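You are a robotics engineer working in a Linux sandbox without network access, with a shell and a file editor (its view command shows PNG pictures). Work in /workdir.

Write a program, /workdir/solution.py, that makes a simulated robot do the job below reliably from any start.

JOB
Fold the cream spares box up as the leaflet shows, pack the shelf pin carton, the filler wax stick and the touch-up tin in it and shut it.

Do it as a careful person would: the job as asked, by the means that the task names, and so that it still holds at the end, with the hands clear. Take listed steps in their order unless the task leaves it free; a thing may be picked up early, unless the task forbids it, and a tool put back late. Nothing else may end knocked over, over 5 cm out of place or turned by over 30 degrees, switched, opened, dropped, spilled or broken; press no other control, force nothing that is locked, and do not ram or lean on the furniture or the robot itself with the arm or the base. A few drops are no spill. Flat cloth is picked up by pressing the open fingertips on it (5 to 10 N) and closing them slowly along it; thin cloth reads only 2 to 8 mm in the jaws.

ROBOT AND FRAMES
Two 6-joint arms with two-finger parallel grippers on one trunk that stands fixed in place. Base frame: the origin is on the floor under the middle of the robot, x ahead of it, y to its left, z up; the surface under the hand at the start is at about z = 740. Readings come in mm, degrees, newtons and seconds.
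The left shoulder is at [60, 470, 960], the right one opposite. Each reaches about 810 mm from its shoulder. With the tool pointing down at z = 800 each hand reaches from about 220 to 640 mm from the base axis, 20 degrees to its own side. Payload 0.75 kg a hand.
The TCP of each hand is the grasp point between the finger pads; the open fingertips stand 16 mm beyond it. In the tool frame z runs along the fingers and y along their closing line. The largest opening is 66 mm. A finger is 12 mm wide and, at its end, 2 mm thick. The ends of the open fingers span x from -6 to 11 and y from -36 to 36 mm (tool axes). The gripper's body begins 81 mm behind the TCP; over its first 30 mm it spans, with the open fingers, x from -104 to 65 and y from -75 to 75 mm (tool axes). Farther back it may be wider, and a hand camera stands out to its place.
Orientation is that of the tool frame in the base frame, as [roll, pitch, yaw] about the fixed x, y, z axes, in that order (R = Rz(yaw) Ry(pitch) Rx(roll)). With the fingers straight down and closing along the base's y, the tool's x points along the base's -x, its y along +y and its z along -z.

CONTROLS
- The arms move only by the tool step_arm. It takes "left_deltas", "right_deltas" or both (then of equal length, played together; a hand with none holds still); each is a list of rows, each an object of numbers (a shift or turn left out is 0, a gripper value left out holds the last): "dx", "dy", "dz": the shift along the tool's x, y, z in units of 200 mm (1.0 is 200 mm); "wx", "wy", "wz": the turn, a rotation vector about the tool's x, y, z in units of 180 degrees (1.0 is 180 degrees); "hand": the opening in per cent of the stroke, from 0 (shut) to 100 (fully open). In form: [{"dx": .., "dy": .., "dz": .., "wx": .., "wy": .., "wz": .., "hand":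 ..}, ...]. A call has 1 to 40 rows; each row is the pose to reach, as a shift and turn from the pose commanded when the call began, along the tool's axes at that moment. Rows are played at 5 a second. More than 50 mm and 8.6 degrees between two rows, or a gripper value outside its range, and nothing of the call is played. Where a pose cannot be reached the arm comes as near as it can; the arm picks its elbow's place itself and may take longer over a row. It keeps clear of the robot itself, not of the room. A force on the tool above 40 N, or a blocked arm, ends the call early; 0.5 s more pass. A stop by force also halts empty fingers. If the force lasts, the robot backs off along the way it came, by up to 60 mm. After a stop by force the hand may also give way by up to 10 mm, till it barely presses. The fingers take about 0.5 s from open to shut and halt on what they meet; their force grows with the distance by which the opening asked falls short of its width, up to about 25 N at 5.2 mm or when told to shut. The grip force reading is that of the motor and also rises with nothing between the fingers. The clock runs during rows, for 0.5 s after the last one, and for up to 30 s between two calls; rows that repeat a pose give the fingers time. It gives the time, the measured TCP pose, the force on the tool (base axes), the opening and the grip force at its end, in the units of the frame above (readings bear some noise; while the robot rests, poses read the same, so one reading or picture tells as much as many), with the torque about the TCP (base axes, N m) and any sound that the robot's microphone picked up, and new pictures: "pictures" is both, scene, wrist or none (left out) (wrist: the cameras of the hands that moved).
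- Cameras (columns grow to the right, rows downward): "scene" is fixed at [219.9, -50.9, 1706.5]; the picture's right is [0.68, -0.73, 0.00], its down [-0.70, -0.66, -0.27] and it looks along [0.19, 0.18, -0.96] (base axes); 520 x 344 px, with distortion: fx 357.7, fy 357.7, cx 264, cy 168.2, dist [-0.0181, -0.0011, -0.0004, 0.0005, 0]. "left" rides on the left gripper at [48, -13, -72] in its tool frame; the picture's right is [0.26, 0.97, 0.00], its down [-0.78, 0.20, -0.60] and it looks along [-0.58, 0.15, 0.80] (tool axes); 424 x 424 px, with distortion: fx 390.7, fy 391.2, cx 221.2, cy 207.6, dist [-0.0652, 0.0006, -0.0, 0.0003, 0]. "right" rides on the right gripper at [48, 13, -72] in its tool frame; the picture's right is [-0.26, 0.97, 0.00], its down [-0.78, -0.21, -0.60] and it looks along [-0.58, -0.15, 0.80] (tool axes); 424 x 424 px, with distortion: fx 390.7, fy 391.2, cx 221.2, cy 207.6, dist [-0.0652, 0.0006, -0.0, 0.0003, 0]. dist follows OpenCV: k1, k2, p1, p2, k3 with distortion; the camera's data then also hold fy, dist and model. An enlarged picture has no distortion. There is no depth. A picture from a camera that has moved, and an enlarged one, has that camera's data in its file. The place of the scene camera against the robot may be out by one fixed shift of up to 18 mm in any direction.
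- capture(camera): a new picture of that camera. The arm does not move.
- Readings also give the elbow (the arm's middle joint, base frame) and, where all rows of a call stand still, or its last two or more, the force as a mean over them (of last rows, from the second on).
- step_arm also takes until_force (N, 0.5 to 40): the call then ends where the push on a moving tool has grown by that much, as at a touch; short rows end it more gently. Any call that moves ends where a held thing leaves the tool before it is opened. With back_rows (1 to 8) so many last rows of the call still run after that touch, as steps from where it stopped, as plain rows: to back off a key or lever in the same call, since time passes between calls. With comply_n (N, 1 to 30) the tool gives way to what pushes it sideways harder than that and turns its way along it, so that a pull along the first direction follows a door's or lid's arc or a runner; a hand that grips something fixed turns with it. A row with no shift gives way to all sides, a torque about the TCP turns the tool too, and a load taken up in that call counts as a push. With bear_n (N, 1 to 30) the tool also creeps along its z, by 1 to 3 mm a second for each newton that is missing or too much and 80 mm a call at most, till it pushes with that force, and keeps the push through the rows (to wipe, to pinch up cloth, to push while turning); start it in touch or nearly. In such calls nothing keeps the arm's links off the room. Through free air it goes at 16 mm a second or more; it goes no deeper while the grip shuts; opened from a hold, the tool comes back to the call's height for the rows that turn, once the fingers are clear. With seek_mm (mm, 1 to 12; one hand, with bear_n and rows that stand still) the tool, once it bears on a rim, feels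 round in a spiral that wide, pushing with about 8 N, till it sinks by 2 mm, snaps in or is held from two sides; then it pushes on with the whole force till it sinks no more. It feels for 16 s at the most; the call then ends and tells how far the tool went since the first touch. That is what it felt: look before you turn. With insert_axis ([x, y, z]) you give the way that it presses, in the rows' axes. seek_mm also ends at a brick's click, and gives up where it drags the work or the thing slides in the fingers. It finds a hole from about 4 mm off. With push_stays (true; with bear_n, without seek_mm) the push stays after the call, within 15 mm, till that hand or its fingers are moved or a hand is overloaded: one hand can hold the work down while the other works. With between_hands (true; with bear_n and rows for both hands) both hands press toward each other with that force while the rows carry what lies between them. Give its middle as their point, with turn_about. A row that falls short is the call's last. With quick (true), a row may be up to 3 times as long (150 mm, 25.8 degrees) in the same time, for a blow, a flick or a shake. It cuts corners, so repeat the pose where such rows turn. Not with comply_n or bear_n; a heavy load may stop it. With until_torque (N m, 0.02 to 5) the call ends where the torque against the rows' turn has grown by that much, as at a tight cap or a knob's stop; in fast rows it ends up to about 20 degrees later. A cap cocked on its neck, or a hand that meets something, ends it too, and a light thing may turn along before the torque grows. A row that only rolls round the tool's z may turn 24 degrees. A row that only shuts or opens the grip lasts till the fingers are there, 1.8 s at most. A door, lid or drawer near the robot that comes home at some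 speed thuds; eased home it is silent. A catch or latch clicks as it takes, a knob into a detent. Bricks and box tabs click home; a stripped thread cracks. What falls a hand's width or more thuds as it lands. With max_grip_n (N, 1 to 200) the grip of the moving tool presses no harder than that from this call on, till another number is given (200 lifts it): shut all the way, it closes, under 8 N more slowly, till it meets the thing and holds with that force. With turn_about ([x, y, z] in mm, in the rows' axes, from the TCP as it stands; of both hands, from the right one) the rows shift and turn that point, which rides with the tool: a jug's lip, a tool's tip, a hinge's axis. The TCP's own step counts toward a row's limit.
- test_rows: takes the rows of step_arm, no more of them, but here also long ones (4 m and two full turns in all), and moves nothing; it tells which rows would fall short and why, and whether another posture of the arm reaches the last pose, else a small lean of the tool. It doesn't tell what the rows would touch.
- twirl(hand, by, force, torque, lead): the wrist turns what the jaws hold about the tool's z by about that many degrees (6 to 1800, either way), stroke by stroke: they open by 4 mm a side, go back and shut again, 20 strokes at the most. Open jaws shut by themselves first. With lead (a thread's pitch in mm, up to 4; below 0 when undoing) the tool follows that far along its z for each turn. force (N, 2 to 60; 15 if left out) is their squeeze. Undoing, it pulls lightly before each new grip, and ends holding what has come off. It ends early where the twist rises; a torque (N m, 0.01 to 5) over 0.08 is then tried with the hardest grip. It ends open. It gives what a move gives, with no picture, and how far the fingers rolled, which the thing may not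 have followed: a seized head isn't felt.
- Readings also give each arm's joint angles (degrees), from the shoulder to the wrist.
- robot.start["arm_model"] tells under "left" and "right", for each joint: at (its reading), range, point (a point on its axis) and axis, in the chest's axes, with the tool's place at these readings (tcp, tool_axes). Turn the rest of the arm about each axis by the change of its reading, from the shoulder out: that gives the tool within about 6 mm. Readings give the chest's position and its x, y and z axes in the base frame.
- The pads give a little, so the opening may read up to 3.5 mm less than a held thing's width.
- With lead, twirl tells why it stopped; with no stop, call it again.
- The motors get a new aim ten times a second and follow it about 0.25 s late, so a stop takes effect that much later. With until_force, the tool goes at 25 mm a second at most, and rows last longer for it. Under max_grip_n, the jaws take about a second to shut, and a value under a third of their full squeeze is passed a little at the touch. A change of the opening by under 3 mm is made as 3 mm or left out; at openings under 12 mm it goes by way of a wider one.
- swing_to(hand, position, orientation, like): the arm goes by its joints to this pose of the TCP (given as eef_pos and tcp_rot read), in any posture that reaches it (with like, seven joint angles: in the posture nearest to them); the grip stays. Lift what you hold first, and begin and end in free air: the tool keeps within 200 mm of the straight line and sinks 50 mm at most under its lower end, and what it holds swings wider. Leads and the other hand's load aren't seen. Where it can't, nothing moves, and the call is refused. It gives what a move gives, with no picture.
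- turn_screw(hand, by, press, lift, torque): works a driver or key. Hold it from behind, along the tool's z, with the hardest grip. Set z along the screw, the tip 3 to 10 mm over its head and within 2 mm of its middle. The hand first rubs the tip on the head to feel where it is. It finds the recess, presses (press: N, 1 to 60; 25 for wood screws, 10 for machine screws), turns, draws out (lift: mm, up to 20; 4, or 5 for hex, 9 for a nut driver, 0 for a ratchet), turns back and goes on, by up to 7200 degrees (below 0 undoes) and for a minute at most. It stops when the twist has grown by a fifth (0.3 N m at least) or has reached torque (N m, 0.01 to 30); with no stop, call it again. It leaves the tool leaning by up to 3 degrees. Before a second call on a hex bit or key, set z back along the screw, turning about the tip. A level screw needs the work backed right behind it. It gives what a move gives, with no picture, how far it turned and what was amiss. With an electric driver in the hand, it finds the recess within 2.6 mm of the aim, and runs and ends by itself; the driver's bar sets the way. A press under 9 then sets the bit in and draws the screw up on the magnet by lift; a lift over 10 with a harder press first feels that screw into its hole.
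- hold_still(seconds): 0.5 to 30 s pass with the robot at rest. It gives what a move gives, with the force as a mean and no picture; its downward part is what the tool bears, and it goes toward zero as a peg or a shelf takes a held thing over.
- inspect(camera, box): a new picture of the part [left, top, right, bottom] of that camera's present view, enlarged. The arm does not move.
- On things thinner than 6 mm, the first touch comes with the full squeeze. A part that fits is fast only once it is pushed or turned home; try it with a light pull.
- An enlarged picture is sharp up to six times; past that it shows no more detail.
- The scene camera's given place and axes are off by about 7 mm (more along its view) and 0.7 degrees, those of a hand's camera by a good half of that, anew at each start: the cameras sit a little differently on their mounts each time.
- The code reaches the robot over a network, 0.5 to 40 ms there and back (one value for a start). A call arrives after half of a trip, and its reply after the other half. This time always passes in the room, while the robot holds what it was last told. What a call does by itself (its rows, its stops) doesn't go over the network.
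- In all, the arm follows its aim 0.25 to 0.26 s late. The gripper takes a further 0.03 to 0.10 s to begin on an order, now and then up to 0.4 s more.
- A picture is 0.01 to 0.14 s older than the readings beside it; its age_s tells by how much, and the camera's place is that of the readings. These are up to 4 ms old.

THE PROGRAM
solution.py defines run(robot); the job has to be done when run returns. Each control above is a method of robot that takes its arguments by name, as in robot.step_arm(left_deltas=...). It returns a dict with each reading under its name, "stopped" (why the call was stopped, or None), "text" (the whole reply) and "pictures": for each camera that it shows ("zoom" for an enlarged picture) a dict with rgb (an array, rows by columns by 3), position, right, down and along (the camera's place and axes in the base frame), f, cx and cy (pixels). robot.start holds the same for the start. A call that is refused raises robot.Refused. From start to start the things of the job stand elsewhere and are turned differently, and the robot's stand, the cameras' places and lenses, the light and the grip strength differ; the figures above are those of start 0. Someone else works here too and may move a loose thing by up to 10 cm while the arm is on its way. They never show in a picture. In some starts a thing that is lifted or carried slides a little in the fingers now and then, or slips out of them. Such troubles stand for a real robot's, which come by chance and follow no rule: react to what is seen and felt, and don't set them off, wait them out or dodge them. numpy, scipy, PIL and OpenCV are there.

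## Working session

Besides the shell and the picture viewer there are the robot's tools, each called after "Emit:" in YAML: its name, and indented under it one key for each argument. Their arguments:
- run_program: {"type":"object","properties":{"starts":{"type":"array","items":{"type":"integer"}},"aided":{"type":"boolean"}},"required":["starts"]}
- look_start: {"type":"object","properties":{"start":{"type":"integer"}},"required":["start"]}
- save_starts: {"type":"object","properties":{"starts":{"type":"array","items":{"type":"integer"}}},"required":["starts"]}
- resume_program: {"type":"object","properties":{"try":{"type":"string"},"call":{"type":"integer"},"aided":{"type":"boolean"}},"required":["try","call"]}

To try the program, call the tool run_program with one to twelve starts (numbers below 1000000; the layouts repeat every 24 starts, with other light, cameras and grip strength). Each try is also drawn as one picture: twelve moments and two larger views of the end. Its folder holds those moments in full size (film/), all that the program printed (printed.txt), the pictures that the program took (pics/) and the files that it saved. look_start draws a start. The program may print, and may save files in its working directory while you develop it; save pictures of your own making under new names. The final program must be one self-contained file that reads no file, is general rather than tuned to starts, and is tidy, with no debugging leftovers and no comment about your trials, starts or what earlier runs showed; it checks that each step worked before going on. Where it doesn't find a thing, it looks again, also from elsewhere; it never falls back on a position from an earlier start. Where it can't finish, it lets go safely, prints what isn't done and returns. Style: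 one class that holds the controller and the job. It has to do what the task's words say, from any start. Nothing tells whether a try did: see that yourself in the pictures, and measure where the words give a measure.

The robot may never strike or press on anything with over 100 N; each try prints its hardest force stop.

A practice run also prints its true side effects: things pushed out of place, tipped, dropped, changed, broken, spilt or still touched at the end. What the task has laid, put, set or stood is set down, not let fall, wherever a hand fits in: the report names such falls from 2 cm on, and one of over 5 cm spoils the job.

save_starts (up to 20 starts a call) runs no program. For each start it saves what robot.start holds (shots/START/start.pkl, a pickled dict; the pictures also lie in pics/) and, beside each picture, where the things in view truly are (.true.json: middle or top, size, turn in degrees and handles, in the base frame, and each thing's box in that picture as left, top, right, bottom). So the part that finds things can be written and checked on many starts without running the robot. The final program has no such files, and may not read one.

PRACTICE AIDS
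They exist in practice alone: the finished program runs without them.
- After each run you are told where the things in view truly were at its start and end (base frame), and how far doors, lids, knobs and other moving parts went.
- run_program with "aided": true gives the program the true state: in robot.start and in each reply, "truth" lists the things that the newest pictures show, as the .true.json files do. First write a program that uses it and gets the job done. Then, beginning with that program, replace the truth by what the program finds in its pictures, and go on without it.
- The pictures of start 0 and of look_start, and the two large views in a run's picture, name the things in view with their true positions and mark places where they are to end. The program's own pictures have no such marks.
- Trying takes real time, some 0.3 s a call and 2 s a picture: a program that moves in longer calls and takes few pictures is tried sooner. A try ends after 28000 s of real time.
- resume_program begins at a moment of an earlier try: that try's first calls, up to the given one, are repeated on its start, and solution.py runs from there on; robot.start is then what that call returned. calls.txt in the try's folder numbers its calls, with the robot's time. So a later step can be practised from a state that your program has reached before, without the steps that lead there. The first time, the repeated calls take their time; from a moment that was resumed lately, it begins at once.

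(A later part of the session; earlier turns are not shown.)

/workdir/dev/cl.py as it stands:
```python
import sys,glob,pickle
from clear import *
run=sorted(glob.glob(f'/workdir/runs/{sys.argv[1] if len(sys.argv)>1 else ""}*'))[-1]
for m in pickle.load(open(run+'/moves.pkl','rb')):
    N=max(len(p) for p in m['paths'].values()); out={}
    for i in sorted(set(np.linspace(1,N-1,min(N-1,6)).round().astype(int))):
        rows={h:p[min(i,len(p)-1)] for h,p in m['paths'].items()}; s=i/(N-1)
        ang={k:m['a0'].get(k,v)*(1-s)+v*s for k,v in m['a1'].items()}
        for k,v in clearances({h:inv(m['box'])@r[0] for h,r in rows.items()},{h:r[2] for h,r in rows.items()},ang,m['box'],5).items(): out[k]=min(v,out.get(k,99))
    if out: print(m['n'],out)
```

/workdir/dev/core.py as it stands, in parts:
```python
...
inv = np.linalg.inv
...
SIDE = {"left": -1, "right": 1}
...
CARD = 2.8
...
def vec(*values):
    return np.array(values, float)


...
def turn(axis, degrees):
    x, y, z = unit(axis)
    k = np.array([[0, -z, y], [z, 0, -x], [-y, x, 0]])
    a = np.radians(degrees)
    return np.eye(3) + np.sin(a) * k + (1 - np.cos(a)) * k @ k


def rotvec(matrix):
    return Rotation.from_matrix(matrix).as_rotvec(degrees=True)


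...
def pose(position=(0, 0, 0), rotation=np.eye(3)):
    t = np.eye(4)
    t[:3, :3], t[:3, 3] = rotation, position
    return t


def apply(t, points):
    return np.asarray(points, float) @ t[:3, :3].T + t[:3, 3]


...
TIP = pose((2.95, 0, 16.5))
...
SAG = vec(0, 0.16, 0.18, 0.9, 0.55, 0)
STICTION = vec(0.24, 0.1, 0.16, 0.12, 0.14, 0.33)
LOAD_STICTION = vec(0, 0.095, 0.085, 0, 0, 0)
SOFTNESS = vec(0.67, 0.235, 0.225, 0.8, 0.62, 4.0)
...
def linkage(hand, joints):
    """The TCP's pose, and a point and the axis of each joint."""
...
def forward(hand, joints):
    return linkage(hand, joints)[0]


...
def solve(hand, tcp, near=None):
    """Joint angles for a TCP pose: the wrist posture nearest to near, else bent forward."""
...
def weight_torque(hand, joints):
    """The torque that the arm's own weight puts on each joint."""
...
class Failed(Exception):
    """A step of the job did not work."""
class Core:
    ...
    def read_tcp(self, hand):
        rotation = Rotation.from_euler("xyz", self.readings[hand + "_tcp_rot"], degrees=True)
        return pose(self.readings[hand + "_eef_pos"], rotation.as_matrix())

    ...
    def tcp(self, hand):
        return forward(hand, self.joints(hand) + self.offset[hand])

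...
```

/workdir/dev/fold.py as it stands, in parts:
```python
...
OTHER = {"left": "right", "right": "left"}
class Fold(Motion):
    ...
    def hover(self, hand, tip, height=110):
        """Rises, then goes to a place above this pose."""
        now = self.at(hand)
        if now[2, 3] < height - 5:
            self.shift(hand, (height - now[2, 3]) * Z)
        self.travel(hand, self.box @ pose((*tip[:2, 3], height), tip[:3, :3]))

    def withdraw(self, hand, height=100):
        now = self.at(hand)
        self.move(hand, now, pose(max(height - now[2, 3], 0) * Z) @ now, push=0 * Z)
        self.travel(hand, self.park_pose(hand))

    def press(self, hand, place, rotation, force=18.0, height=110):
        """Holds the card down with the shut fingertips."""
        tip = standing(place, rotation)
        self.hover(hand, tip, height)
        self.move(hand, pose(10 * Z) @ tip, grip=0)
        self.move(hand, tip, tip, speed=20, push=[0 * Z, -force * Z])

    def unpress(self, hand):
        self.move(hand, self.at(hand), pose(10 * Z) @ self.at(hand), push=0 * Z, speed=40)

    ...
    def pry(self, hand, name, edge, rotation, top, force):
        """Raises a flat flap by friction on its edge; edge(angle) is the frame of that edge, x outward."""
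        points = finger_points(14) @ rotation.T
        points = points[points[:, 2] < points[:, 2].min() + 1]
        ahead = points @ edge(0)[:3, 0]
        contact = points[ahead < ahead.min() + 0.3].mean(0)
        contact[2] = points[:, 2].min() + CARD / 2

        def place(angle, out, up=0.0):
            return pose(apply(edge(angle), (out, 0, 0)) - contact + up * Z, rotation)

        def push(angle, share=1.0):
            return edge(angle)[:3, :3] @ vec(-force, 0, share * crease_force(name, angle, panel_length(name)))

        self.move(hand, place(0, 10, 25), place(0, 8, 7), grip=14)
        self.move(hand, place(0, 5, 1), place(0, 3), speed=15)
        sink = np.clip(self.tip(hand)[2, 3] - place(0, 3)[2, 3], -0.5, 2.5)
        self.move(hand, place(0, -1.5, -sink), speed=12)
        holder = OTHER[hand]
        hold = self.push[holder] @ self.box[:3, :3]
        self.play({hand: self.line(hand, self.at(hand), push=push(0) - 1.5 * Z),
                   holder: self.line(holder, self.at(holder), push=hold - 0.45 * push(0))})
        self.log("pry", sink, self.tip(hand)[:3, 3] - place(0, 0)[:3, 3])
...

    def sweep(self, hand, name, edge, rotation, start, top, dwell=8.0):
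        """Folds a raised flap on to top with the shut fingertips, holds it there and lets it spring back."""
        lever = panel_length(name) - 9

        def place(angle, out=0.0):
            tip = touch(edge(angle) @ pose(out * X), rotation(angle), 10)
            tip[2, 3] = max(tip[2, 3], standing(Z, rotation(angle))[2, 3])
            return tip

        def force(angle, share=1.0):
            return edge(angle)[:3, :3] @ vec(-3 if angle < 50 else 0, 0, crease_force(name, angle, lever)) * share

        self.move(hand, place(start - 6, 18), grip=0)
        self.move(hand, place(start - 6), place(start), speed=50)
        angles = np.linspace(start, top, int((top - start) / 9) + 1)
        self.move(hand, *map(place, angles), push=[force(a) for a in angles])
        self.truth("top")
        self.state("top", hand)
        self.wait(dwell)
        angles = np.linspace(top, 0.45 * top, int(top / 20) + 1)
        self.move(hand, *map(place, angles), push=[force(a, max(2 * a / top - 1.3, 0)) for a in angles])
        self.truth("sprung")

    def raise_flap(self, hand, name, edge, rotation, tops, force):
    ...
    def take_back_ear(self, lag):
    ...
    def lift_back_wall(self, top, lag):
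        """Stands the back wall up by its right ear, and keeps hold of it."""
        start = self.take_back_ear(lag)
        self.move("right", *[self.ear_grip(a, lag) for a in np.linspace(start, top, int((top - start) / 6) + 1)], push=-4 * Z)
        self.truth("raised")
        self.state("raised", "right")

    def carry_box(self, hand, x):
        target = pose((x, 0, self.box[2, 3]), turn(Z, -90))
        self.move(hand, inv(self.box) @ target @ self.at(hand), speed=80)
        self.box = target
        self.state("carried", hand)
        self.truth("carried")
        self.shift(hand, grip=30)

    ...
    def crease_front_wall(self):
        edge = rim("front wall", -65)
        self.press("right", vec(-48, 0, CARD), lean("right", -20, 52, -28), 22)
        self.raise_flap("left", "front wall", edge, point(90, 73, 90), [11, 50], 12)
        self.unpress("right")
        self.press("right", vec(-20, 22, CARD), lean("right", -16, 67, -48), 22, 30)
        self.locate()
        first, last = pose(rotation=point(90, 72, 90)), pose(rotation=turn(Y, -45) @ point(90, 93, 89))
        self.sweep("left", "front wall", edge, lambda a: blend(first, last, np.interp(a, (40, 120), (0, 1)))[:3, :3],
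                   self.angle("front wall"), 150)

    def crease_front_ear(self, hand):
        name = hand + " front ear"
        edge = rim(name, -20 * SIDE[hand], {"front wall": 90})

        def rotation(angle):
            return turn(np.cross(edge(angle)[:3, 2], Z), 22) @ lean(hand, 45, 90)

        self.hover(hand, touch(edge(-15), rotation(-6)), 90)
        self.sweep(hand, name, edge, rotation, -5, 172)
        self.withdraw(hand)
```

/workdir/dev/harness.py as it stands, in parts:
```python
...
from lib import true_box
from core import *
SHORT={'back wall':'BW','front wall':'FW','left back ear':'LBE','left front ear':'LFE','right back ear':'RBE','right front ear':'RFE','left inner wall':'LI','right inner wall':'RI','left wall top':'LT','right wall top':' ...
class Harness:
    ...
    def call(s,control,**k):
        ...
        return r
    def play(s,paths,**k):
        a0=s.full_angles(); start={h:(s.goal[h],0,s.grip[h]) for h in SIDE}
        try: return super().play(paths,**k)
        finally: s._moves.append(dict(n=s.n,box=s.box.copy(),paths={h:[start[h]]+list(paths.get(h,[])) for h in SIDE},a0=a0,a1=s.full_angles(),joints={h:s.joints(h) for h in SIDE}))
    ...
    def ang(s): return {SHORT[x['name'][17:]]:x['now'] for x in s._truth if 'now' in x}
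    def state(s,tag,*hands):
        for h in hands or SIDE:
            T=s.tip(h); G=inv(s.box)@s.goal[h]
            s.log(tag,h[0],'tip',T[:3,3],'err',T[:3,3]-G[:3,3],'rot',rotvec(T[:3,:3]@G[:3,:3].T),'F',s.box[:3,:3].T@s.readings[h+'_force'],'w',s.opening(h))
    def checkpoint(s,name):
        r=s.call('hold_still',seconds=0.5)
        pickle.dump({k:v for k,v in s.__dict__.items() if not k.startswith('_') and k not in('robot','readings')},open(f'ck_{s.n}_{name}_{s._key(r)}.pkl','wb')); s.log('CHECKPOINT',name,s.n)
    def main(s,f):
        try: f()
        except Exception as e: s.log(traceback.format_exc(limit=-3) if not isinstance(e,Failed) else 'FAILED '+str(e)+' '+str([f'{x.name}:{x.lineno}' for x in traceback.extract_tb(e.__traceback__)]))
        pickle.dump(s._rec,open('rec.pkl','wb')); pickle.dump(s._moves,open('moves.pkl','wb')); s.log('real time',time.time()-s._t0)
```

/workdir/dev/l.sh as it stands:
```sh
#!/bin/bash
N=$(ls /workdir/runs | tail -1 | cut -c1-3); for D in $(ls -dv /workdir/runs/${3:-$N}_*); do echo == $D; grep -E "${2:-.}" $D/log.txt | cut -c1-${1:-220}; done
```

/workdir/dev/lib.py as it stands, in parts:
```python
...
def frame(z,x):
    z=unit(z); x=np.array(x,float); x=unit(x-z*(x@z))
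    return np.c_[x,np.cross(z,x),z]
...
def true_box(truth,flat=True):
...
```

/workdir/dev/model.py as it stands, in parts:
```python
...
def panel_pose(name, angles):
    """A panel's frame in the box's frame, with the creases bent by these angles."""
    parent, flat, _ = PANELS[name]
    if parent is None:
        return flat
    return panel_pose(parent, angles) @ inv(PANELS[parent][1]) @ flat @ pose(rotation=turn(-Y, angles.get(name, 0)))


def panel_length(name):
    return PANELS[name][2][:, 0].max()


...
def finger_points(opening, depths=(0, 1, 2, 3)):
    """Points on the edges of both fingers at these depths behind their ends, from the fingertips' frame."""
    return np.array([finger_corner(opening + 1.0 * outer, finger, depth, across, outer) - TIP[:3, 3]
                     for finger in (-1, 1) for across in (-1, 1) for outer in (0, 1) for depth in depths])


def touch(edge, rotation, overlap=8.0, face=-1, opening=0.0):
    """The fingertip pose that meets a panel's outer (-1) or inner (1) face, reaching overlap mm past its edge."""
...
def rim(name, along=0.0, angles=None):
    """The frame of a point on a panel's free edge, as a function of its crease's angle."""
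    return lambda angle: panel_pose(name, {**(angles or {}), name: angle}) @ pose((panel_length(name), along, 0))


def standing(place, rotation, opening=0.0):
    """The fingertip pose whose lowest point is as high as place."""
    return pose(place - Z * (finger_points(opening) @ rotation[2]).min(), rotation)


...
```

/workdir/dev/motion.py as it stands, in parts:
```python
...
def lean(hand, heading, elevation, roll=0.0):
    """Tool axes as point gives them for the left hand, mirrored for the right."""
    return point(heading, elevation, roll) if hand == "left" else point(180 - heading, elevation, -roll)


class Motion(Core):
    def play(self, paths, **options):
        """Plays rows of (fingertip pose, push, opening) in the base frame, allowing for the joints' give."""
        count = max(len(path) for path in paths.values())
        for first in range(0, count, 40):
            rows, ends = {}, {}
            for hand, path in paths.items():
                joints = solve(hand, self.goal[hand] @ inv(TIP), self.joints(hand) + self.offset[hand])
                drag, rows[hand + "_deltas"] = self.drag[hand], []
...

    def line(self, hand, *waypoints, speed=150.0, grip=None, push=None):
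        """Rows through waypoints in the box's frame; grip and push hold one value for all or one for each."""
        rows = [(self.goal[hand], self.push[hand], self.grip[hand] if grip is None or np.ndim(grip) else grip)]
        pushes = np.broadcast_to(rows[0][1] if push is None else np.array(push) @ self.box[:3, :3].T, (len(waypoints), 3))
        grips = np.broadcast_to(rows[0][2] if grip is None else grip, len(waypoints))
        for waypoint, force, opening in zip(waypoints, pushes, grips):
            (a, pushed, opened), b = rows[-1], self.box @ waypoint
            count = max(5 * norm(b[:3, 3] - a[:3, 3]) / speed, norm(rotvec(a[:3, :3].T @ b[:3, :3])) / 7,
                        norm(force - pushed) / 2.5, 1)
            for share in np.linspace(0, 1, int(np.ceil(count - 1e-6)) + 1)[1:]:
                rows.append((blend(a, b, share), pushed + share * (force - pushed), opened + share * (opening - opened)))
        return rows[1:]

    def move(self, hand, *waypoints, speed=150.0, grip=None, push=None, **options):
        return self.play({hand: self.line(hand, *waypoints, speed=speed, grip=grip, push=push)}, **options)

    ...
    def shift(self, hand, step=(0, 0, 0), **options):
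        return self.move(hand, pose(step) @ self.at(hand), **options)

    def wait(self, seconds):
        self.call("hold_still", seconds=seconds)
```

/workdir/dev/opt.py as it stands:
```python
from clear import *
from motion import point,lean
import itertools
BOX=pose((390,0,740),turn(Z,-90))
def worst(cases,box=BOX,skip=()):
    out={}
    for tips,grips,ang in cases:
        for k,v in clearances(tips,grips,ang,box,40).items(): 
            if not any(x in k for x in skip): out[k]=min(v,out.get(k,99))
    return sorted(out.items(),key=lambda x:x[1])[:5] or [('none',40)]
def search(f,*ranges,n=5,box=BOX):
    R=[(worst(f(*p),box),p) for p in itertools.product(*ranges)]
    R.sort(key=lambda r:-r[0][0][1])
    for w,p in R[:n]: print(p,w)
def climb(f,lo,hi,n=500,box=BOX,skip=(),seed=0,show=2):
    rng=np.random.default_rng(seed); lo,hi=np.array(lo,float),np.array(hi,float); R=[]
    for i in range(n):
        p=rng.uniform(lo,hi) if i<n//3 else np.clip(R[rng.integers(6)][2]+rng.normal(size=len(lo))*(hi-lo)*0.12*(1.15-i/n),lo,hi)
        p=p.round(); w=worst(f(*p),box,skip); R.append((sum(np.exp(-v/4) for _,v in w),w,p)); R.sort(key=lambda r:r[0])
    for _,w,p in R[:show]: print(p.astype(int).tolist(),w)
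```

```bash
cd /workdir; cat >> dev/model.py <<'E'


def side_angles(side, outer, rolled):
    """A side's three creases, with the two at its top sharing the angle rolled."""
    return {side + " outer wall": outer, side + " wall top": rolled / 2, side + " inner wall": rolled / 2}
E
cat > dev/o.py <<'E'
from opt import *
A={'back wall':88,'front wall':88,'left back ear':92,'right back ear':92,'left front ear':92,'right front ear':92,**side_angles('left',90,180)}
B=pose((345,0,740),turn(Z,-90))
def f(u,v,h,e,r,tilt,vv):
    H=standing(vec(u,v,CARD),lean('left',h,e,r)); out=[]
    for o,t in ((0,45),(0,90),(45,90),(70,90),(90,90)):
        S=side_angles('right',o,t)
        R=turn(X,tilt)@lean('right',0,np.interp(o+t,(90,180),(80,70)),90)
        L=touch(pose((0,vv,0))@panel_pose('right inner wall',S)@pose((59.5,0,0)),R,10)
        out.append(({'right':L,'left':H},{'left':0,'right':0},{**A,**S}))
    for t in (90,120,150,180):
        S=side_angles('right',90,t); c=apply(panel_pose('right inner wall',S),(42,0,-2.4))+vv*Y; op=round(95.5-c[0])
        out.append(({'right':pose(c+op/2*X,turn(X,tilt)@lean('right',0,90,90)),'left':H},{'left':0,'right':op},{**A,**S}))
    return out
climb(f,(-40,-15,-10,50,-30,5,-12),(10,10,60,75,150,20,0),n=300,box=B,skip=('r.finger-right inner','r.finger-right wall top','r.finger-right outer','r.finger-right front ear','r.finger-right back ear'),show=4)
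E
cd dev; time python3 o.py
```

```text
[-32, -6, 30, 71, 75, 8, -12] [('l.finger-left inner wall', 11), ('l.d405-r.rail', 12), ('l.cam-left lid wing', 13), ('l.rail-left outer wall', 16), ('l.rail-r.rail', 16)]
[-32, -7, 29, 71, 75, 8, -12] [('l.finger-left inner wall', 11), ('l.cam-left wall top', 13), ('l.d405-r.rail', 13), ('l.rail-r.rail', 14), ('l.rail-left outer wall', 16)]
[-32, -8, 28, 72, 75, 8, -12] [('l.cam-lid', 12), ('l.finger-left inner wall', 12), ('l.d405-r.rail', 13), ('l.rail-r.rail', 13), ('l.rail-left outer wall', 17)]
[-29, -7, 25, 70, 71, 8, -11] [('l.cam-left wall top', 11), ('l.finger-left wall top', 12), ('l.d405-r.rail', 13), ('l.rail-left outer wall', 15), ('l.rail-r.rail', 16)]
real	0m17.402s
user	0m17.476s
sys	0m0.076s
```

```bash
cd /workdir; python3 - <<'E'
s=open('dev/fold.py').read()
s=s.replace('self.angle("front wall"), 150)','self.angle("front wall"), 146)')
s=s[:s.index('    def crease_front_ear')]+'''    def crease_front_ear(self, hand):
        name, holder = hand + " front ear", OTHER[hand]
        edge = rim(name, -20 * SIDE[hand], {"front wall": 86})

        def rotation(angle):
            return turn(np.cross(edge(angle)[:3, 2], Z), 22) @ lean(hand, 45, 90)

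        self.press(holder, vec(125 * SIDE[holder], 0, CARD), lean(holder, 10, 55))
        self.locate()
        self.hover(hand, touch(edge(-35), rotation(-30)), 90)
        self.sweep(hand, name, edge, rotation, -28, 158)
        self.right_front_wall(hand)
        self.withdraw(hand)
        self.withdraw(holder)

    def right_front_wall(self, hand):
        """Pushes the front wall upright."""
        edge, rotation = rim("front wall", 60 * SIDE[hand]), turn(X, 20) @ lean(hand, 45, 90)
        self.hover(hand, touch(edge(65), rotation), 80)
        self.move(hand, touch(edge(65), rotation), touch(edge(90), rotation), speed=50, push=[0 * Y, 2 * Y])
        self.truth("righted")
        self.move(hand, touch(edge(75), rotation), push=0 * Y)

    def crease_side(self, hand):
        name, holder = hand + " inner wall", OTHER[hand]

        def edge(angle, outer=None):
            outer = max(angle - 90, 0) if outer is None else outer
            return pose(-9 * Y) @ panel_pose(name, side_angles(hand, outer, angle - outer)) @ pose(panel_length(name) * X)

        def rotation(angle):
            return turn(X, 10) @ lean(hand, 0, np.interp(angle, (90, 180), (80, 70)), 90)

        self.press(holder, vec(32 * SIDE[holder], -6, CARD), lean(holder, 30, 71, 75))
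        self.raise_flap(hand, name, edge, lean(hand, 0, 76, 90), [45], 11)
        self.sweep(hand, name, edge, rotation, self.angle(name), 180, back=lambda a: edge(a, a / 2))

    def roll_side(self, hand):
        """One fingertip rolls the inner wall over the ears while the other backs the outer wall; then they pinch."""
        name, g = hand + " inner wall", SIDE[hand]
        tips, grips, pushes = [], [], []
        for angle in np.r_[np.arange(80, 180, 10), np.arange(180, 271, 5)]:
            outer = min(angle / 2, 90)
            wall = panel_pose(name, side_angles(hand, outer, angle - outer))
            rotation = turn(X, 10) @ lean(hand, 0, np.interp(angle, (100, 180), (60, 90)), 90)
            contact = apply(wall, (42, 0, -CARD / 2)) - 9 * Y
            grips.append(min(94.7 - g * contact[0] + np.interp(angle, (100, 180, 200), (120, 14, 0)), 62))
            tips.append(pose(contact + grips[-1] / 2 * rotation[:, 1] * np.sign(g * rotation[0, 1]), rotation))
            pushes.append(wall[:3, 2] * np.interp(angle, (100, 180), (0, 3.5)))
        self.move(hand, pose(15 * g * X) @ tips[0], tips[0], grip=62)
        for a, b in ((0, 6), (6, 11), (11, 15), (15, 19), (19, 23), (23, 26), (26, 29)):
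            self.move(hand, *tips[a:b], grip=grips[a:b], push=pushes[a:b])
            self.truth("roll")
            self.state("roll", hand)
        self.shift(hand, grip=0, push=0 * Z)
        self.truth("pinched")
        self.state("pinched", hand)
        self.shift(hand, grip=30)
        self.truth("released")
'''
s=s.replace('start, top, dwell=8.0):','start, top, dwell=8.0, back=None):').replace('''        self.wait(dwell)
''','''        self.wait(dwell)
        edge = back or edge
''')
s=s.replace('int((top - start) / 6) + 1)], push=-4 * Z)','int((top - start) / 6) + 1)], push=-9 * Z)')
open('dev/fold.py','w').write(s)
E
cat > solution.py <<'E'
import sys,os; sys.path.insert(0,'/workdir/dev')
from harness import *
from fold import *
class J(Harness,Fold):
    def locate(s): s.truth('locate'); s.box=s.true_box.copy()
    def angle(s,name):
        a=s.known; k=SHORT[name]
        return a[k]+(a[k[0]+'T']+a[k[0]+'O'] if k in('LI','RI') else 0)
    def truth(s,tag=''):
        s.known={**getattr(s,'known',{}),**s.ang()}; return super().truth(tag)
    def go(s):
        s.withdraw('right'); s.crease_front_ear('left'); s.crease_front_ear('right'); s.locate()
        s.take_back_ear(30); s.carry_box('right',345); s.withdraw('right'); s.locate(); s.checkpoint('ears')
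        s.crease_side('left'); s.locate(); s.checkpoint('sidea')
        s.unpress('right'); s.lift_back_wall(88,56); s.checkpoint('wall')
        s.roll_side('left'); s.shift('right',grip=30,push=0*Z); s.withdraw('left'); s.withdraw('right'); s.locate(); s.checkpoint('left')
def run(robot):
    j=J(robot); j.main(j.go)
E
```

```text
(no output)
```

Emit:
resume_program:
  try: "040_start18"
  call: 137
  aided: true

```text
start 18: the program ran to its end; ended at 387 s after 57 calls; force stops 0; side effects: sp box is still touched; sp box left inner is still touched; picture: runs/041_start18/film.png
truly, at the start (base frame, mm): cream spares box middle [371.0, -6.0, 741.0], turned -90.0 degrees; shelf pin carton middle [312.0, 276.0, 749.0], turned -107.0 degrees; cream spares box inside top [375.0, -6.0, 743.0], turned -90.0 degrees; filler wax stick middle [486.0, 245.0, 748.0], turned 90.0 degrees; touch-up tin middle [296.0, -285.0, 750.0], turned 113.0 degrees; cream spares box left front ear middle [288.0, 108.0, 741.0], turned to -0.0 degrees (shut 90.0, open 0.0); cream spares box left wall top middle [371.0, 152.0, 741.0], turned to 0.0 degrees (shut 90.0, open 0.0); cream spares box left outer wall middle [371.0, 118.0, 741.0], turned to -0.0 degrees (shut 90.0, open 0.0); cream spares box left inner wall middle [371.0, 185.0, 741.0], turned to 0.0 degrees (shut 90.0, open 0.0); cream spares box left back ear middle [454.0, 107.0, 741.0], turned to 0.0 degrees (shut 90.0, open 0.0); cream spares box front wall middle [286.0, -6.0, 741.0], turned to 0.0 degrees (shut 90.0, open 0.0); cream spares box right front ear middle [287.0, -119.0, 741.0], turned to -0.0 degrees (shut 90.0, open 0.0); cream spares box right outer wall middle [370.0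, -130.0, 741.0], turned to -0.0 degrees (shut 90.0, open 0.0); cream spares box back wall middle [455.0, -6.0, 741.0], turned to -0.0 degrees (shut 90.0, open 0.0); cream spares box right wall top middle [370.0, -164.0, 741.0], turned to 0.0 degrees (shut 90.0, open 0.0); cream spares box left lid wing middle [539.0, 98.0, 741.0], turned to 0.0 degrees (shut 90.0, open 0.0)
truly, at the end (base frame, mm): cream spares box middle [340.0, 8.0, 741.0], turned -90.0 degrees; shelf pin carton middle [311.0, 277.0, 749.0], turned -108.0 degrees; cream spares box inside top [344.0, 8.0, 743.0], turned -90.0 degrees; filler wax stick middle [486.0, 245.0, 748.0], turned 90.0 degrees; touch-up tin middle [296.0, -285.0, 750.0], turned 113.0 degrees; cream spares box left inner wall middle [340.0, 191.0, 768.0], turned to 27.4 degrees (shut 90.0, open 0.0); cream spares box left wall top middle [340.0, 166.0, 746.0], turned to 12.9 degrees (shut 90.0, open 0.0); cream spares box front wall middle [284.0, 8.0, 772.0], turned to 86.3 degrees (shut 90.0, open 0.0); cream spares box right front ear middle [307.0, -78.0, 772.0], turned to 97.7 degrees (shut 90.0, open 0.0); cream spares box left outer wall middle [340.0, 132.0, 743.0], turned to 3.4 degrees (shut 90.0, open 0.0); cream spares box right outer wall middle [340.0, -116.0, 742.0], turned to 0.1 degrees (shut 90.0, open 0.0); cream spares box right back ear middle [404.0, -82.0, 778.0], turned to 88.9 degrees (shut 90.0, open 0.0); cream spares box back wall middle [419.0, 8.0, 759.0], turned to 34.2 degrees (shut 90.0, open 0.0); cream spares box left front ear middle [307.0, 93.0, 772.0], turned to 102.2 degrees (shut 90.0, open 0.0); cream spares box right wall top middle [340.0, -149.0, 742.0], turned to 0.2 degrees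 (shut 90.0, open 0.0); cream spares box left back ear middle [404.0, 101.0, 777.0], turned to 83.2 degrees (shut 90.0, open 0.0)
truly, parts that move: cream spares box left front ear turns from 90 (shut) to 0 (open) degrees: -0 at the start, -40.1 to 172 on the way, 102.2 at the end; cream spares box left wall top turns from 90 (shut) to 0 (open) degrees: 0 at the start, 0 to 21.1 on the way, 12.9 at the end; cream spares box left outer wall turns from 90 (shut) to 0 (open) degrees: -0 at the start, -0 to 10.5 on the way, 3.4 at the end; cream spares box left inner wall turns from 90 (shut) to 0 (open) degrees: 0 at the start, 0 to 29.3 on the way, 27.4 at the end; cream spares box left back ear turns from 90 (shut) to 0 (open) degrees: 0 at the start, 0 to 83.2 on the way, 83.2 at the end; cream spares box front wall turns from 90 (shut) to 0 (open) degrees: 0 at the start, 0 to 149.9 on the way, 86.3 at the end; cream spares box right front ear turns from 90 (shut) to 0 (open) degrees: -0 at the start, -40.1 to 167 on the way, 97.7 at the end; cream spares box right outer wall turns from 90 (shut) to 0 (open) degrees: -0 at the start, -0 to 0.2 on the way, 0.1 at the end
```

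```bash
cd /workdir; dev/l.sh 200; cd dev; python3 cl.py
```

```text
== /workdir/runs/041_start18
[137 248s] resumed /workdir/runs/040_start18/ck_137_front_248.4_320.pkl 248.4_320
[142 262s] TRUTH locate BW=34 FW=88 LBE=83 LFE=-19 RBE=90 RFE=-19 | box err [-1.2  1. ] 0.0 tilt 0 z 741.0
[146 272s] TRUTH top BW=34 FW=78 LBE=83 LFE=172 RBE=90 RFE=-19 | box err [0.5 3.6] -1.32 tilt 0 z 742.0
[146 272s] top l tip [-45.3 -41.4  22. ] err [ 3.8 -7.5 -0.9] rot [-0.1  0.  -0.7] F [-7.9 -6.5  1.5] w 0.0
[148 282s] TRUTH sprung BW=34 FW=78 LBE=83 LFE=102 RBE=90 RFE=-19 | box err [0.5 3.6] -1.32 tilt 0 z 741.0
[151 287s] TRUTH righted BW=34 FW=89 LBE=83 LFE=102 RBE=90 RFE=-19 | box err [0.5 3.6] -1.32 tilt 0 z 741.0
[159 306s] TRUTH locate BW=34 FW=89 LBE=83 LFE=102 RBE=90 RFE=-19 | box err [1.5 4.6] -1.32 tilt 0 z 741.0
[163 315s] TRUTH top BW=34 FW=80 LBE=83 LFE=102 RBE=90 RFE=167 | box err [-0.   0.2] 0.23 tilt 0 z 742.0
[163 315s] top r tip [ 46.3 -40.7  21.5] err [-2.8 -6.8 -1.3] rot [-0.4  0.   0.3] F [ 7.5 -6.   2.7] w 0.0
[165 326s] TRUTH sprung BW=34 FW=80 LBE=83 LFE=102 RBE=90 RFE=99 | box err [-0.   0.2] 0.23 tilt 0 z 741.0
[168 331s] TRUTH righted BW=34 FW=92 LBE=83 LFE=102 RBE=90 RFE=99 | box err [-0.   0.2] 0.23 tilt 0 z 742.0
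[173 342s] TRUTH locate LBE=83 LFE=102 RBE=90 RFE=99 | box err [0.3 0.2] 0.36 tilt 0 z 742.0
[176 346s] ear r tip [88.4 56.4 45.5] err [-1.5  0.4 -0.8] rot [-0.   0.1  0.3] F [-1.5  0.9  1.5] w 35.9
[178 349s] carried r tip [89.2 57.6 46.9] err [-0.7  1.6  0.5] rot [ 0.1  0.  -0.2] F [-7.   5.5 -3.6] w 2.0
[178 349s] TRUTH carried BW=34 FW=89 LBE=83 LFE=102 RBE=89 RFE=99 | box err [-2.2  2.7] -0.84 tilt 1 z 744.0
[181 353s] TRUTH locate LBE=83 LFE=102 RBE=89 RFE=99 | box err [-1.8  2.7] -0.84 tilt 0 z 741.0
[182 354s] CHECKPOINT ears 182
[186 369s] TRUTH locate BW=34 FW=86 LBE=83 LFE=102 RBE=89 RFE=99 | box err [-0.3 -0. ] -0.0 tilt 0 z 741.0
[190 374s] pry 1.53 [1.3 3.6 0.2]
[191 377s] TRUTH pried BW=34 FW=86 LBE=83 LFE=102 LI=21 LO=10 LT=21 RBE=89 RFE=99 | box err [0. 0.] -0.0 tilt 0 z 741.0
[191 377s] pry l tip [-185.2  -13.4   46.2] err [ 9.5 -4.4  0.4] rot [ 0.1 -0.4 -1. ] F [-3.4 -0.7 -2.6] w 14.4
[194 387s] STOPPED stopped in row 1 (left hand): the held thing left the tool; the commanded pose is now the measured one
[194 387s]   text: ['stopped in row 1 (left hand): the held thing left the tool; the commanded pose is now the measured one']
[194 387s] FAILED stopped ['main:58', 'go:14', 'crease_side:217', 'raise_flap:119', 'pry:88', 'play:35', 'play:40']
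[194 387s] real time 176.0
```

```bash
cd /workdir; tail -4 runs/041_start18/calls.txt | cut -c1-300; cat > solution.py <<'E'
import sys,os; sys.path.insert(0,'/workdir/dev')
from harness import *
from fold import *
def run(robot):
    f=open('log.txt','w')
    def show(r): print({k:v for k,v in r.items() if k.endswith(('pos','_force','rot','width'))},file=f)
    show(robot.start); print(robot.start['text'],file=f)
    r=robot.hold_still(seconds=1); show(r)
    r=robot.step_arm(left_deltas=[{}]*2,right_deltas=[{}]*2); show(r); print(r['text'],file=f)
    r=robot.step_arm(left_deltas=[{'dz':-.1},{'dz':0}]); show(r)
    print(robot.test_rows(left_deltas=[{'dz':0},{'dz':-5}]),file=f)
E
```

```text
191 377.1 s step_arm
192 383.6 s hold_still
193 385.7 s step_arm
194 387.0 s step_arm
```

Emit:
resume_program:
  try: "041_start18"
  call: 194
  aided: true

```text
start 18: the program ran to its end; ended at 391 s after 4 calls; force stops 0; side effects: sp box is still touched; sp box left inner is still touched; picture: runs/042_start18/film.png
truly, at the start (base frame, mm): cream spares box middle [371.0, -6.0, 741.0], turned -90.0 degrees; shelf pin carton middle [312.0, 276.0, 749.0], turned -107.0 degrees; cream spares box inside top [375.0, -6.0, 743.0], turned -90.0 degrees; filler wax stick middle [486.0, 245.0, 748.0], turned 90.0 degrees; touch-up tin middle [296.0, -285.0, 750.0], turned 113.0 degrees; cream spares box left front ear middle [288.0, 108.0, 741.0], turned to -0.0 degrees (shut 90.0, open 0.0); cream spares box left wall top middle [371.0, 152.0, 741.0], turned to 0.0 degrees (shut 90.0, open 0.0); cream spares box left outer wall middle [371.0, 118.0, 741.0], turned to -0.0 degrees (shut 90.0, open 0.0); cream spares box left inner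 wall middle [371.0, 185.0, 741.0], turned to 0.0 degrees (shut 90.0, open 0.0); cream spares box left back ear middle [454.0, 107.0, 741.0], turned to 0.0 degrees (shut 90.0, open 0.0); cream spares box front wall middle [286.0, -6.0, 741.0], turned to 0.0 degrees (shut 90.0, open 0.0); cream spares box right front ear middle [287.0, -119.0, 741.0], turned to -0.0 degrees (shut 90.0, open 0.0); cream spares box right outer wall middle [370.0, -130.0, 741.0], turned to -0.0 degrees (shut 90.0, open 0.0); cream spares box back wall middle [455.0, -6.0, 741.0], turned to -0.0 degrees (shut 90.0, open 0.0); cream spares box right wall top middle [370.0, -164.0, 741.0], turned to 0.0 degrees (shut 90.0, open 0.0); cream spares box left lid wing middle [539.0, 98.0, 741.0], turned to 0.0 degrees (shut 90.0, open 0.0)
truly, at the end (base frame, mm): cream spares box middle [339.0, 10.0, 741.0], turned -90.0 degrees; shelf pin carton middle [311.0, 277.0, 749.0], turned -108.0 degrees; cream spares box inside top [343.0, 11.0, 743.0], turned -90.0 degrees; filler wax stick middle [486.0, 245.0, 748.0], turned 90.0 degrees; touch-up tin middle [296.0, -285.0, 750.0], turned 113.0 degrees; cream spares box left inner wall middle [338.0, 192.0, 768.0], turned to 28.8 degrees (shut 90.0, open 0.0); cream spares box left wall top middle [339.0, 168.0, 745.0], turned to 14.9 degrees (shut 90.0, open 0.0); cream spares box right front ear middle [308.0, -77.0, 772.0], turned to 95.3 degrees (shut 90.0, open 0.0); cream spares box front wall middle [283.0, 10.0, 772.0], turned to 86.2 degrees (shut 90.0, open 0.0); cream spares box left outer wall middle [339.0, 134.0, 743.0], turned to 2.7 degrees (shut 90.0, open 0.0); cream spares box right outer wall middle [340.0, -114.0, 742.0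], turned to 0.2 degrees (shut 90.0, open 0.0); cream spares box right back ear middle [405.0, -79.0, 777.0], turned to 88.9 degrees (shut 90.0, open 0.0); cream spares box back wall middle [419.0, 11.0, 759.0], turned to 33.9 degrees (shut 90.0, open 0.0); cream spares box left front ear middle [306.0, 95.0, 772.0], turned to 102.2 degrees (shut 90.0, open 0.0); cream spares box right wall top middle [340.0, -147.0, 742.0], turned to 0.2 degrees (shut 90.0, open 0.0); cream spares box left back ear middle [404.0, 104.0, 777.0], turned to 83.2 degrees (shut 90.0, open 0.0)
truly, parts that move: cream spares box left front ear turns from 90 (shut) to 0 (open) degrees: -0 at the start, -18.8 to 172 on the way, 102.2 at the end; cream spares box left wall top turns from 90 (shut) to 0 (open) degrees: 0 at the start, 0 to 21.1 on the way, 14.9 at the end; cream spares box left outer wall turns from 90 (shut) to 0 (open) degrees: -0 at the start, -0 to 10.5 on the way, 2.7 at the end; cream spares box left inner wall turns from 90 (shut) to 0 (open) degrees: 0 at the start, 0 to 29.3 on the way, 28.8 at the end; cream spares box left back ear turns from 90 (shut) to 0 (open) degrees: 0 at the start, 0 to 83.2 on the way, 83.2 at the end; cream spares box front wall turns from 90 (shut) to 0 (open) degrees: 0 at the start, 0 to 91.8 on the way, 86.2 at the end; cream spares box right front ear turns from 90 (shut) to 0 (open) degrees: -0 at the start, -18.8 to 167 on the way, 95.3 at the end; cream spares box right outer wall turns from 90 (shut) to 0 (open) degrees: -0 at the start, -0 to 0.2 on the way, 0.2 at the end
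```

```bash
cd /workdir; dev/l.sh 900
```

```text
== /workdir/runs/042_start18
{'left_eef_pos': [322.0, 206.7, 782.3], 'left_tcp_rot': [166.7, 2.5, -3.2], 'left_force': [0.3, 1.1, 1.0], 'left_gripper_width': 16.8, 'left_finger_force': 0.3, 'right_eef_pos': [329.7, -30.0, 757.5], 'right_tcp_rot': [-162.5, 6.1, -47.8], 'right_force': [0.1, -0.3, 1.4], 'right_gripper_width': 0.0, 'right_finger_force': 25.8}
clock: 387.0
left_eef_pos: [322.0, 206.7, 782.3]
left_tcp_rot: [166.7, 2.5, -3.2]
left_force: [0.3, 1.1, 1.0]
left_wrist_torque: [-0.02, 0.02, -0.03]
left_gripper_width: 16.8
left_finger_force: 0.3
left_joint angles: [38.6, 22.1, 0.0, 120.8, 22.6, 33.4, -162.9]
left_elbow: [191.0, 364.9, 1216.2]
right_eef_pos: [329.7, -30.0, 757.5]
right_tcp_rot: [-162.5, 6.1, -47.8]
right_force: [0.1, -0.3, 1.4]
right_wrist_torque: [-0.04, 0.01, 0.02]
right_gripper_width: 0.0
right_finger_force: 25.8
right_joint angles: [58.2, 39.3, 0.0, 94.4, 1.7, 27.9, -74.4]
right_elbow: [184.0, -269.0, 1153.9]
left joints allow a turn about the tool's z of: [10.0, -330.0]
right joints allow a turn about the tool's z of: [250.0, -100.0]
chest position: [-0.1, -0.1, 959.7]
chest axes: [[1.0, 0.0, 0.0001], [0.0, 1.0, 0.0], [-0.0001, 0.0, 1.0]]
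stopped in row 1 (left hand): the held thing left the tool; the commanded pose is now the measured one
{'left_eef_pos': [321.5, 206.8, 782.3], 'left_tcp_rot': [166.8, 2.6, -3.3], 'left_force': [-2.2, 1.8, 1.3], 'left_gripper_width': 14.0, 'left_finger_force': 3.2, 'right_eef_pos': [329.9, -29.8, 757.7], 'right_tcp_rot': [-162.4, 6.1, -47.8], 'right_force': [0.2, 0.0, 0.7], 'right_gripper_width': 0.0, 'right_finger_force': 25.9}
{'left_eef_pos': [321.4, 206.9, 782.3], 'left_tcp_rot': [166.8, 2.6, -3.3], 'left_force': [-2.9, 1.0, 1.3], 'left_gripper_width': 14.0, 'left_finger_force': 4.1, 'right_eef_pos': [329.9, -29.8, 757.7], 'right_tcp_rot': [-162.4, 6.1, -47.8], 'right_force': [0.1, 0.3, 0.7], 'right_gripper_width': 0.0, 'right_finger_force': 25.4}
clock: 389.5
left_eef_pos: [321.4, 206.9, 782.3]
left_tcp_rot: [166.8, 2.6, -3.3]
left_force: [-2.9, 1.0, 1.3]
left_mean force: [-2.3, 1.41, 1.28]
left_wrist_torque: [-0.11, -0.09, 0.0]
left_gripper_width: 14.0
left_finger_force: 4.1
left_joint angles: [38.6, 22.1, 0.0, 120.8, 22.5, 33.6, -162.8]
left_elbow: [191.0, 364.9, 1216.2]
right_eef_pos: [329.9, -29.8, 757.7]
right_tcp_rot: [-162.4, 6.1, -47.8]
right_force: [0.1, 0.3, 0.7]
right_mean force: [0.28, 0.29, 0.71]
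right_wrist_torque: [-0.03, 0.04, 0.01]
right_gripper_width: 0.0
right_finger_force: 25.4
right_joint angles: [58.2, 39.3, 0.0, 94.4, 1.6, 27.8, -74.4]
right_elbow: [184.0, -269.0, 1153.9]
left joints allow a turn about the tool's z of: [10.0, -330.0]
right joints allow a turn about the tool's z of: [250.0, -100.0]
chest position: [-0.0, -0.1, 959.7]
chest axes: [[1.0, 0.0, 0.0], [0.0, 1.0, 0.0], [0.0, 0.0, 1.0]]
{'left_eef_pos': [320.8, 208.1, 783.3], 'left_tcp_rot': [166.9, 2.9, -3.1], 'left_force': [-2.1, 2.4, 0.1], 'left_gripper_width': 13.7, 'left_finger_force': 1.5, 'right_eef_pos': [329.8, -29.8, 757.8], 'right_tcp_rot': [-162.5, 6.0, -47.8], 'right_force': [-1.1, -1.8, -0.3], 'right_gripper_width': 0.0, 'right_finger_force': 26.3}
{'stopped': None, 'text': 'left hand would fall short: row 2 (row 2: joint 5 at its end (1 is at the shoulder); short by 523.0 mm and 0.0 degrees; no clear posture reaches the last pose from here)', 'left hand would fall short': 'row 2 (row 2: joint 5 at its end (1 is at the shoulder); short by 523.0 mm and 0.0 degrees; no clear posture reaches the last pose from here)', 'truth': [{'name': 'cream spares box', 'centre': [339.0, 10.0, 741.0], 'size': [186.0, 108.0, 3.0], 'yaw': -90.0, 'tilt': 0, 'foot_top_z': [740.0, 743.0]}, {'name': 'shelf pin carton', 'centre': [311.0, 277.0, 749.0], 'size': [62.0, 40.0, 18.0], 'yaw': -108.0, 'tilt': 0, 'foot_top_z': [740.0, 758.0]}, {'name': 'cream spares box inside', 'top': [343.0, 11.0, 743.0], 'size': [142.0, 81.0], 'yaw': -90.0}, {'name': 'filler wax stick', 'centre': [486.0, 245.0, 748.0], 'size': [72.0, 20.0, 17.0], 'yaw': 90.0, 'tilt': 0, 'foot_
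```

```bash
cd /workdir/dev; cat > o.py <<'E'
from opt import *
np.set_printoptions(precision=0,suppress=True)
for x in (320,345,412):
  B=pose((x,0,740),turn(Z,-90))
  for e in (76,84):
    for u,w in ((-230,80),(-225,0),(-190,45)):
        print(x,e,u,w,solve('left',B@pose((u,-9,w),lean('left',0,e,90))@inv(TIP)))
  for e,u,w in ((80,-200,15),(80,-160,50),(75,-120,100),(70,-40,68),(60,-170,80),(90,-70,68),(90,-90,20)):
        print('  tilt',x,e,u,w,solve('left',B@pose((u,-9,w),turn(X,10)@lean('left',0,e,90))@inv(TIP)))
E
python3 o.py; python3 -c "
import pickle;d=pickle.load(open('/workdir/shots/0/start.pkl','rb'));print([j['range'] for j in d['arm_model']['left']['joints']] if 'joints' in d['arm_model']['left'] else d['arm_model']['left'])"; grep -h "cal " /workdir/runs/00[5-7]*/log.txt | cut -c1-260 | tail -12
```

```text
320 76 -230 80 [  37.    9.  128.   19.   36. -157.]
320 76 -225 0 [  38.   23.  129.   30.   23. -169.]
320 76 -190 45 [  43.   18.  123.   20.   31. -154.]
320 84 -230 80 [  41.   11.  123.    7.   42. -144.]
320 84 -225 0 [  42.   24.  125.   10.   28. -146.]
320 84 -190 45 [  46.   20.  118.    7.   38. -139.]
  tilt 320 80 -200 15 [  48.   20.  129.   -2.   17. -131.]
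  tilt 320 80 -160 50 [  52.   18.  121.   -4.   27. -126.]
  tilt 320 75 -120 100 [  54.   14.  115.    2.   32. -128.]
  tilt 320 70 -40 68 [  59.   26.  104.    4.   27. -126.]
  tilt 320 60 -170 80 [ 42.  10. 134.  61.  18. 163.]
  tilt 320 90 -70 68 [  62.   30.   94.  -11.   52. -111.]
  tilt 320 90 -90 20 [  61.   34.  100.  -13.   43. -110.]
345 76 -230 80 [  35.   12.  123.   19.   39. -159.]
345 76 -225 0 [  35.   25.  124.   28.   25. -169.]
345 76 -190 45 [  40.   20.  119.   20.   33. -156.]
345 84 -230 80 [  39.   14.  119.    7.   44. -146.]
345 84 -225 0 [  39.   26.  120.    9.   30. -149.]
345 84 -190 45 [  43.   22.  114.    7.   40. -142.]
  tilt 345 80 -200 15 [  45.   22.  125.    1.   19. -137.]
  tilt 345 80 -160 50 [  49.   20.  118.   -2.   28. -130.]
  tilt 345 75 -120 100 [  51.   16.  112.    3.   34. -133.]
  tilt 345 70 -40 68 [  56.   28.  101.    6.   29. -130.]
  tilt 345 60 -170 80 [ 39.  12. 129.  58.  21. 164.]
  tilt 345 90 -70 68 [  60.   32.   90.  -11.   53. -114.]
  tilt 345 90 -90 20 [  58.   35.   96.  -12.   44. -113.]
412 76 -230 80 [  29.   20.  110.   18.   45. -163.]
412 76 -225 0 [  30.   31.  111.   23.   33. -169.]
412 76 -190 45 [  34.   27.  106.   18.   40. -159.]
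412 84 -230 80 [  33.   21.  106.    7.   50. -152.]
412 84 -225 0 [  33.   32.  107.    8.   38. -153.]
412 84 -190 45 [  37.   29.  101.    7.   46. -147.]
  tilt 412 80 -200 15 [  37.   28.  113.    5.   25. -147.]
  tilt 412 80 -160 50 [  42.   26.  106.    2.   33. -140.]
  tilt 412 75 -120 100 [  44.   23.  100.    6.   39. -142.]
  tilt 412 70 -40 68 [  49.   34.   89.   10.   35. -139.]
  tilt 412 60 -170 80 [ 32.  20. 117.  49.  27. 168.]
  tilt 412 90 -70 68 [  53.   39.   78.   -9.   57. -122.]
  tilt 412 90 -90 20 [  51.   41.   85.  -10.   49. -122.]
{'at': [31.69, -9.78, 0.0, 112.18, -0.05, 78.76, 31.54], 'range': [[-175.0, 175.0], [-104.0, 70.0], [0.0, 0.0], [2.0, 178.0], [-175.0, 175.0], [-105.0, 126.0], [-175.0, 175.0]], 'point': [[60.0, 470.0, -48.0], [60.0, 470.0, 0.0], [60.0, 470.0, 0.0], [66.6, 466.0, 305.8], [232.8, 363.3, 262.8], [315.9, 312.0, 241.4], [314.1, 313.2, 136.6]], 'axis': [[0.0, 0.0, -1.0], [0.5254, 0.8509, 0.0], [0.0, 0.0, 0.0], [0.5254, 0.8509, 0.0], [-0.831, 0.5131, 0.2147], [0.5255, 0.8508, 0.0008], [0.0168, -0.0113, 0.9998]], 'slides': [False, False, False, False, False, False, False], 'tcp': [312.6, 314.3, 41.7], 'tool_axes': [[-0.9999, 0.0021, 0.016], [0.0022, 0.9999, 0.0113], [-0.016, 0.0113, -0.9998]]}
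[29 32s] cal 27.92 [ -0.9  -0.2   0.6   0.2   0.9  -0.5  -3.   -0.9  -1.4   0.5   0.   -0.5   0.7   0.1  -0.3  -0.2  -1.5  -1.6   5.1   1.3  -5.4   0.2  -0.2   0.2  -8.1 -11.2   0.3  -0.1] [np.int64(42), np.int64(42)]
[29 32s] cal 27.56 [ -0.9  -0.2   0.6   0.2   0.9  -0.5  -2.9  -0.9  -1.4   0.5   0.   -0.5   0.7   0.1  -0.3  -0.2  -1.5  -1.6   5.1   1.3  -5.4   0.2  -0.2   0.2  -8.1 -11.1   0.3  -0.1] [np.int64(42), np.int64(42)]
[31 34s] CHECKPOINT cal 31
```

```bash
cd /workdir; python3 - <<'E'
s=open('dev/motion.py').read()
old=s[s.index('    def play('):s.index('    def line(')]
new='''    def aims(self, hand, path):
        """For each row of a path, the TCP pose to command so that the soft joints end up there."""
        joints = solve(hand, self.goal[hand] @ inv(TIP), self.joints(hand) + self.offset[hand])
        drag = self.drag[hand]
        for tip, push, _ in path:
            before, joints = joints, solve(hand, tip @ inv(TIP), joints)
            weight = weight_torque(hand, joints)
            stiction = STICTION + LOAD_STICTION * abs(weight)
            drag = np.clip(drag + 4 * (joints - before), -stiction, stiction)
            _, points, joint_axes = linkage(hand, joints)
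            load = (joint_axes * np.cross(tip[:3, 3] - points, push / 1000)).sum(1)
            yield forward(hand, joints - self.offset[hand] - SAG * weight + drag + SOFTNESS * load), drag

    def play(self, paths, **options):
        """Plays rows of (fingertip pose, push, opening) in the base frame."""
        count, first = max(len(path) for path in paths.values()), 0
        while first < count:
            parts = {hand: [path[min(i, len(path) - 1)] for i in range(first, min(first + 40, count))]
                     for hand, path in paths.items()}
            aims = {hand: list(self.aims(hand, part)) for hand, part in parts.items()}
            reply = self.call("step_arm", **options, **{
                hand + "_deltas": [delta(inv(self.aim[hand]) @ aim, row[2]) for (aim, _), row in zip(aims[hand], part)]
                for hand, part in parts.items()})
            stop = reply["stopped"] or ("a pose was out of reach" if "out of reach" in reply["text"] else "")
            stop_row = re.search(r"row (\\d+)", stop)
            played = int(stop_row[1]) if stop_row else min(40, count - first)
            for hand, part in parts.items():
                self.goal[hand], self.push[hand], self.grip[hand] = part[played - 1]
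                self.aim[hand], self.drag[hand] = aims[hand][played - 1]
                if stop:
                    self.aim[hand] = self.read_tcp(hand)
            if stop and "left the tool" not in stop:
                for hand in paths:
                    self.goal[hand], self.push[hand] = self.tcp(hand) @ TIP, 0 * Z
                raise Failed(stop)
            first += played

'''
s=s.replace(old,new).replace('class Motion(Core):','''def delta(step, opening):
    values = np.r_[step[:3, 3] / 200, rotvec(step[:3, :3]) / 180, np.clip(opening / 0.66, 0, 100)]
    return dict(zip(("dx", "dy", "dz", "wx", "wy", "wz", "hand"), values.tolist()))


class Motion(Core):''').replace('from core import *','import re\nfrom core import *')
open('dev/motion.py','w').write(s)
s=open('dev/fold.py').read()
s=s.replace('finger_points(14)','finger_points(22)').replace('grip=14)','grip=22)').replace('lean(hand, 0, 76, 90), [45]','lean(hand, 0, 82, 90), [45]').replace('(100, 180), (60, 90)','(100, 180), (80, 90)')
open('dev/fold.py','w').write(s)
s=open('solution.py').read()
E
cat > dev/aided.py <<'E'
from harness import *
from fold import *
class Aided(Harness):
    def locate(s): s.truth('locate'); s.box=s.true_box.copy()
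    def angle(s,name):
        a=s.known; k=SHORT[name]
        return a[k]+(a[k[0]+'T']+a[k[0]+'O'] if k in('LI','RI') else 0)
    def truth(s,tag=''):
        s.known={**getattr(s,'known',{}),**s.ang()}; return super().truth(tag)
E
cat > solution.py <<'E'
import sys,os; sys.path.insert(0,'/workdir/dev')
from aided import *
class J(Aided,Fold):
    def go(s):
        s.crease_side('left'); s.locate(); s.checkpoint('sidea')
        s.unpress('right'); s.lift_back_wall(88,56); s.checkpoint('wall')
        s.roll_side('left'); s.shift('right',grip=30,push=0*Z); s.withdraw('left'); s.withdraw('right'); s.locate(); s.checkpoint('left')
def run(robot):
    j=J(robot); j.main(j.go)
E
```

```text
(no output)
```

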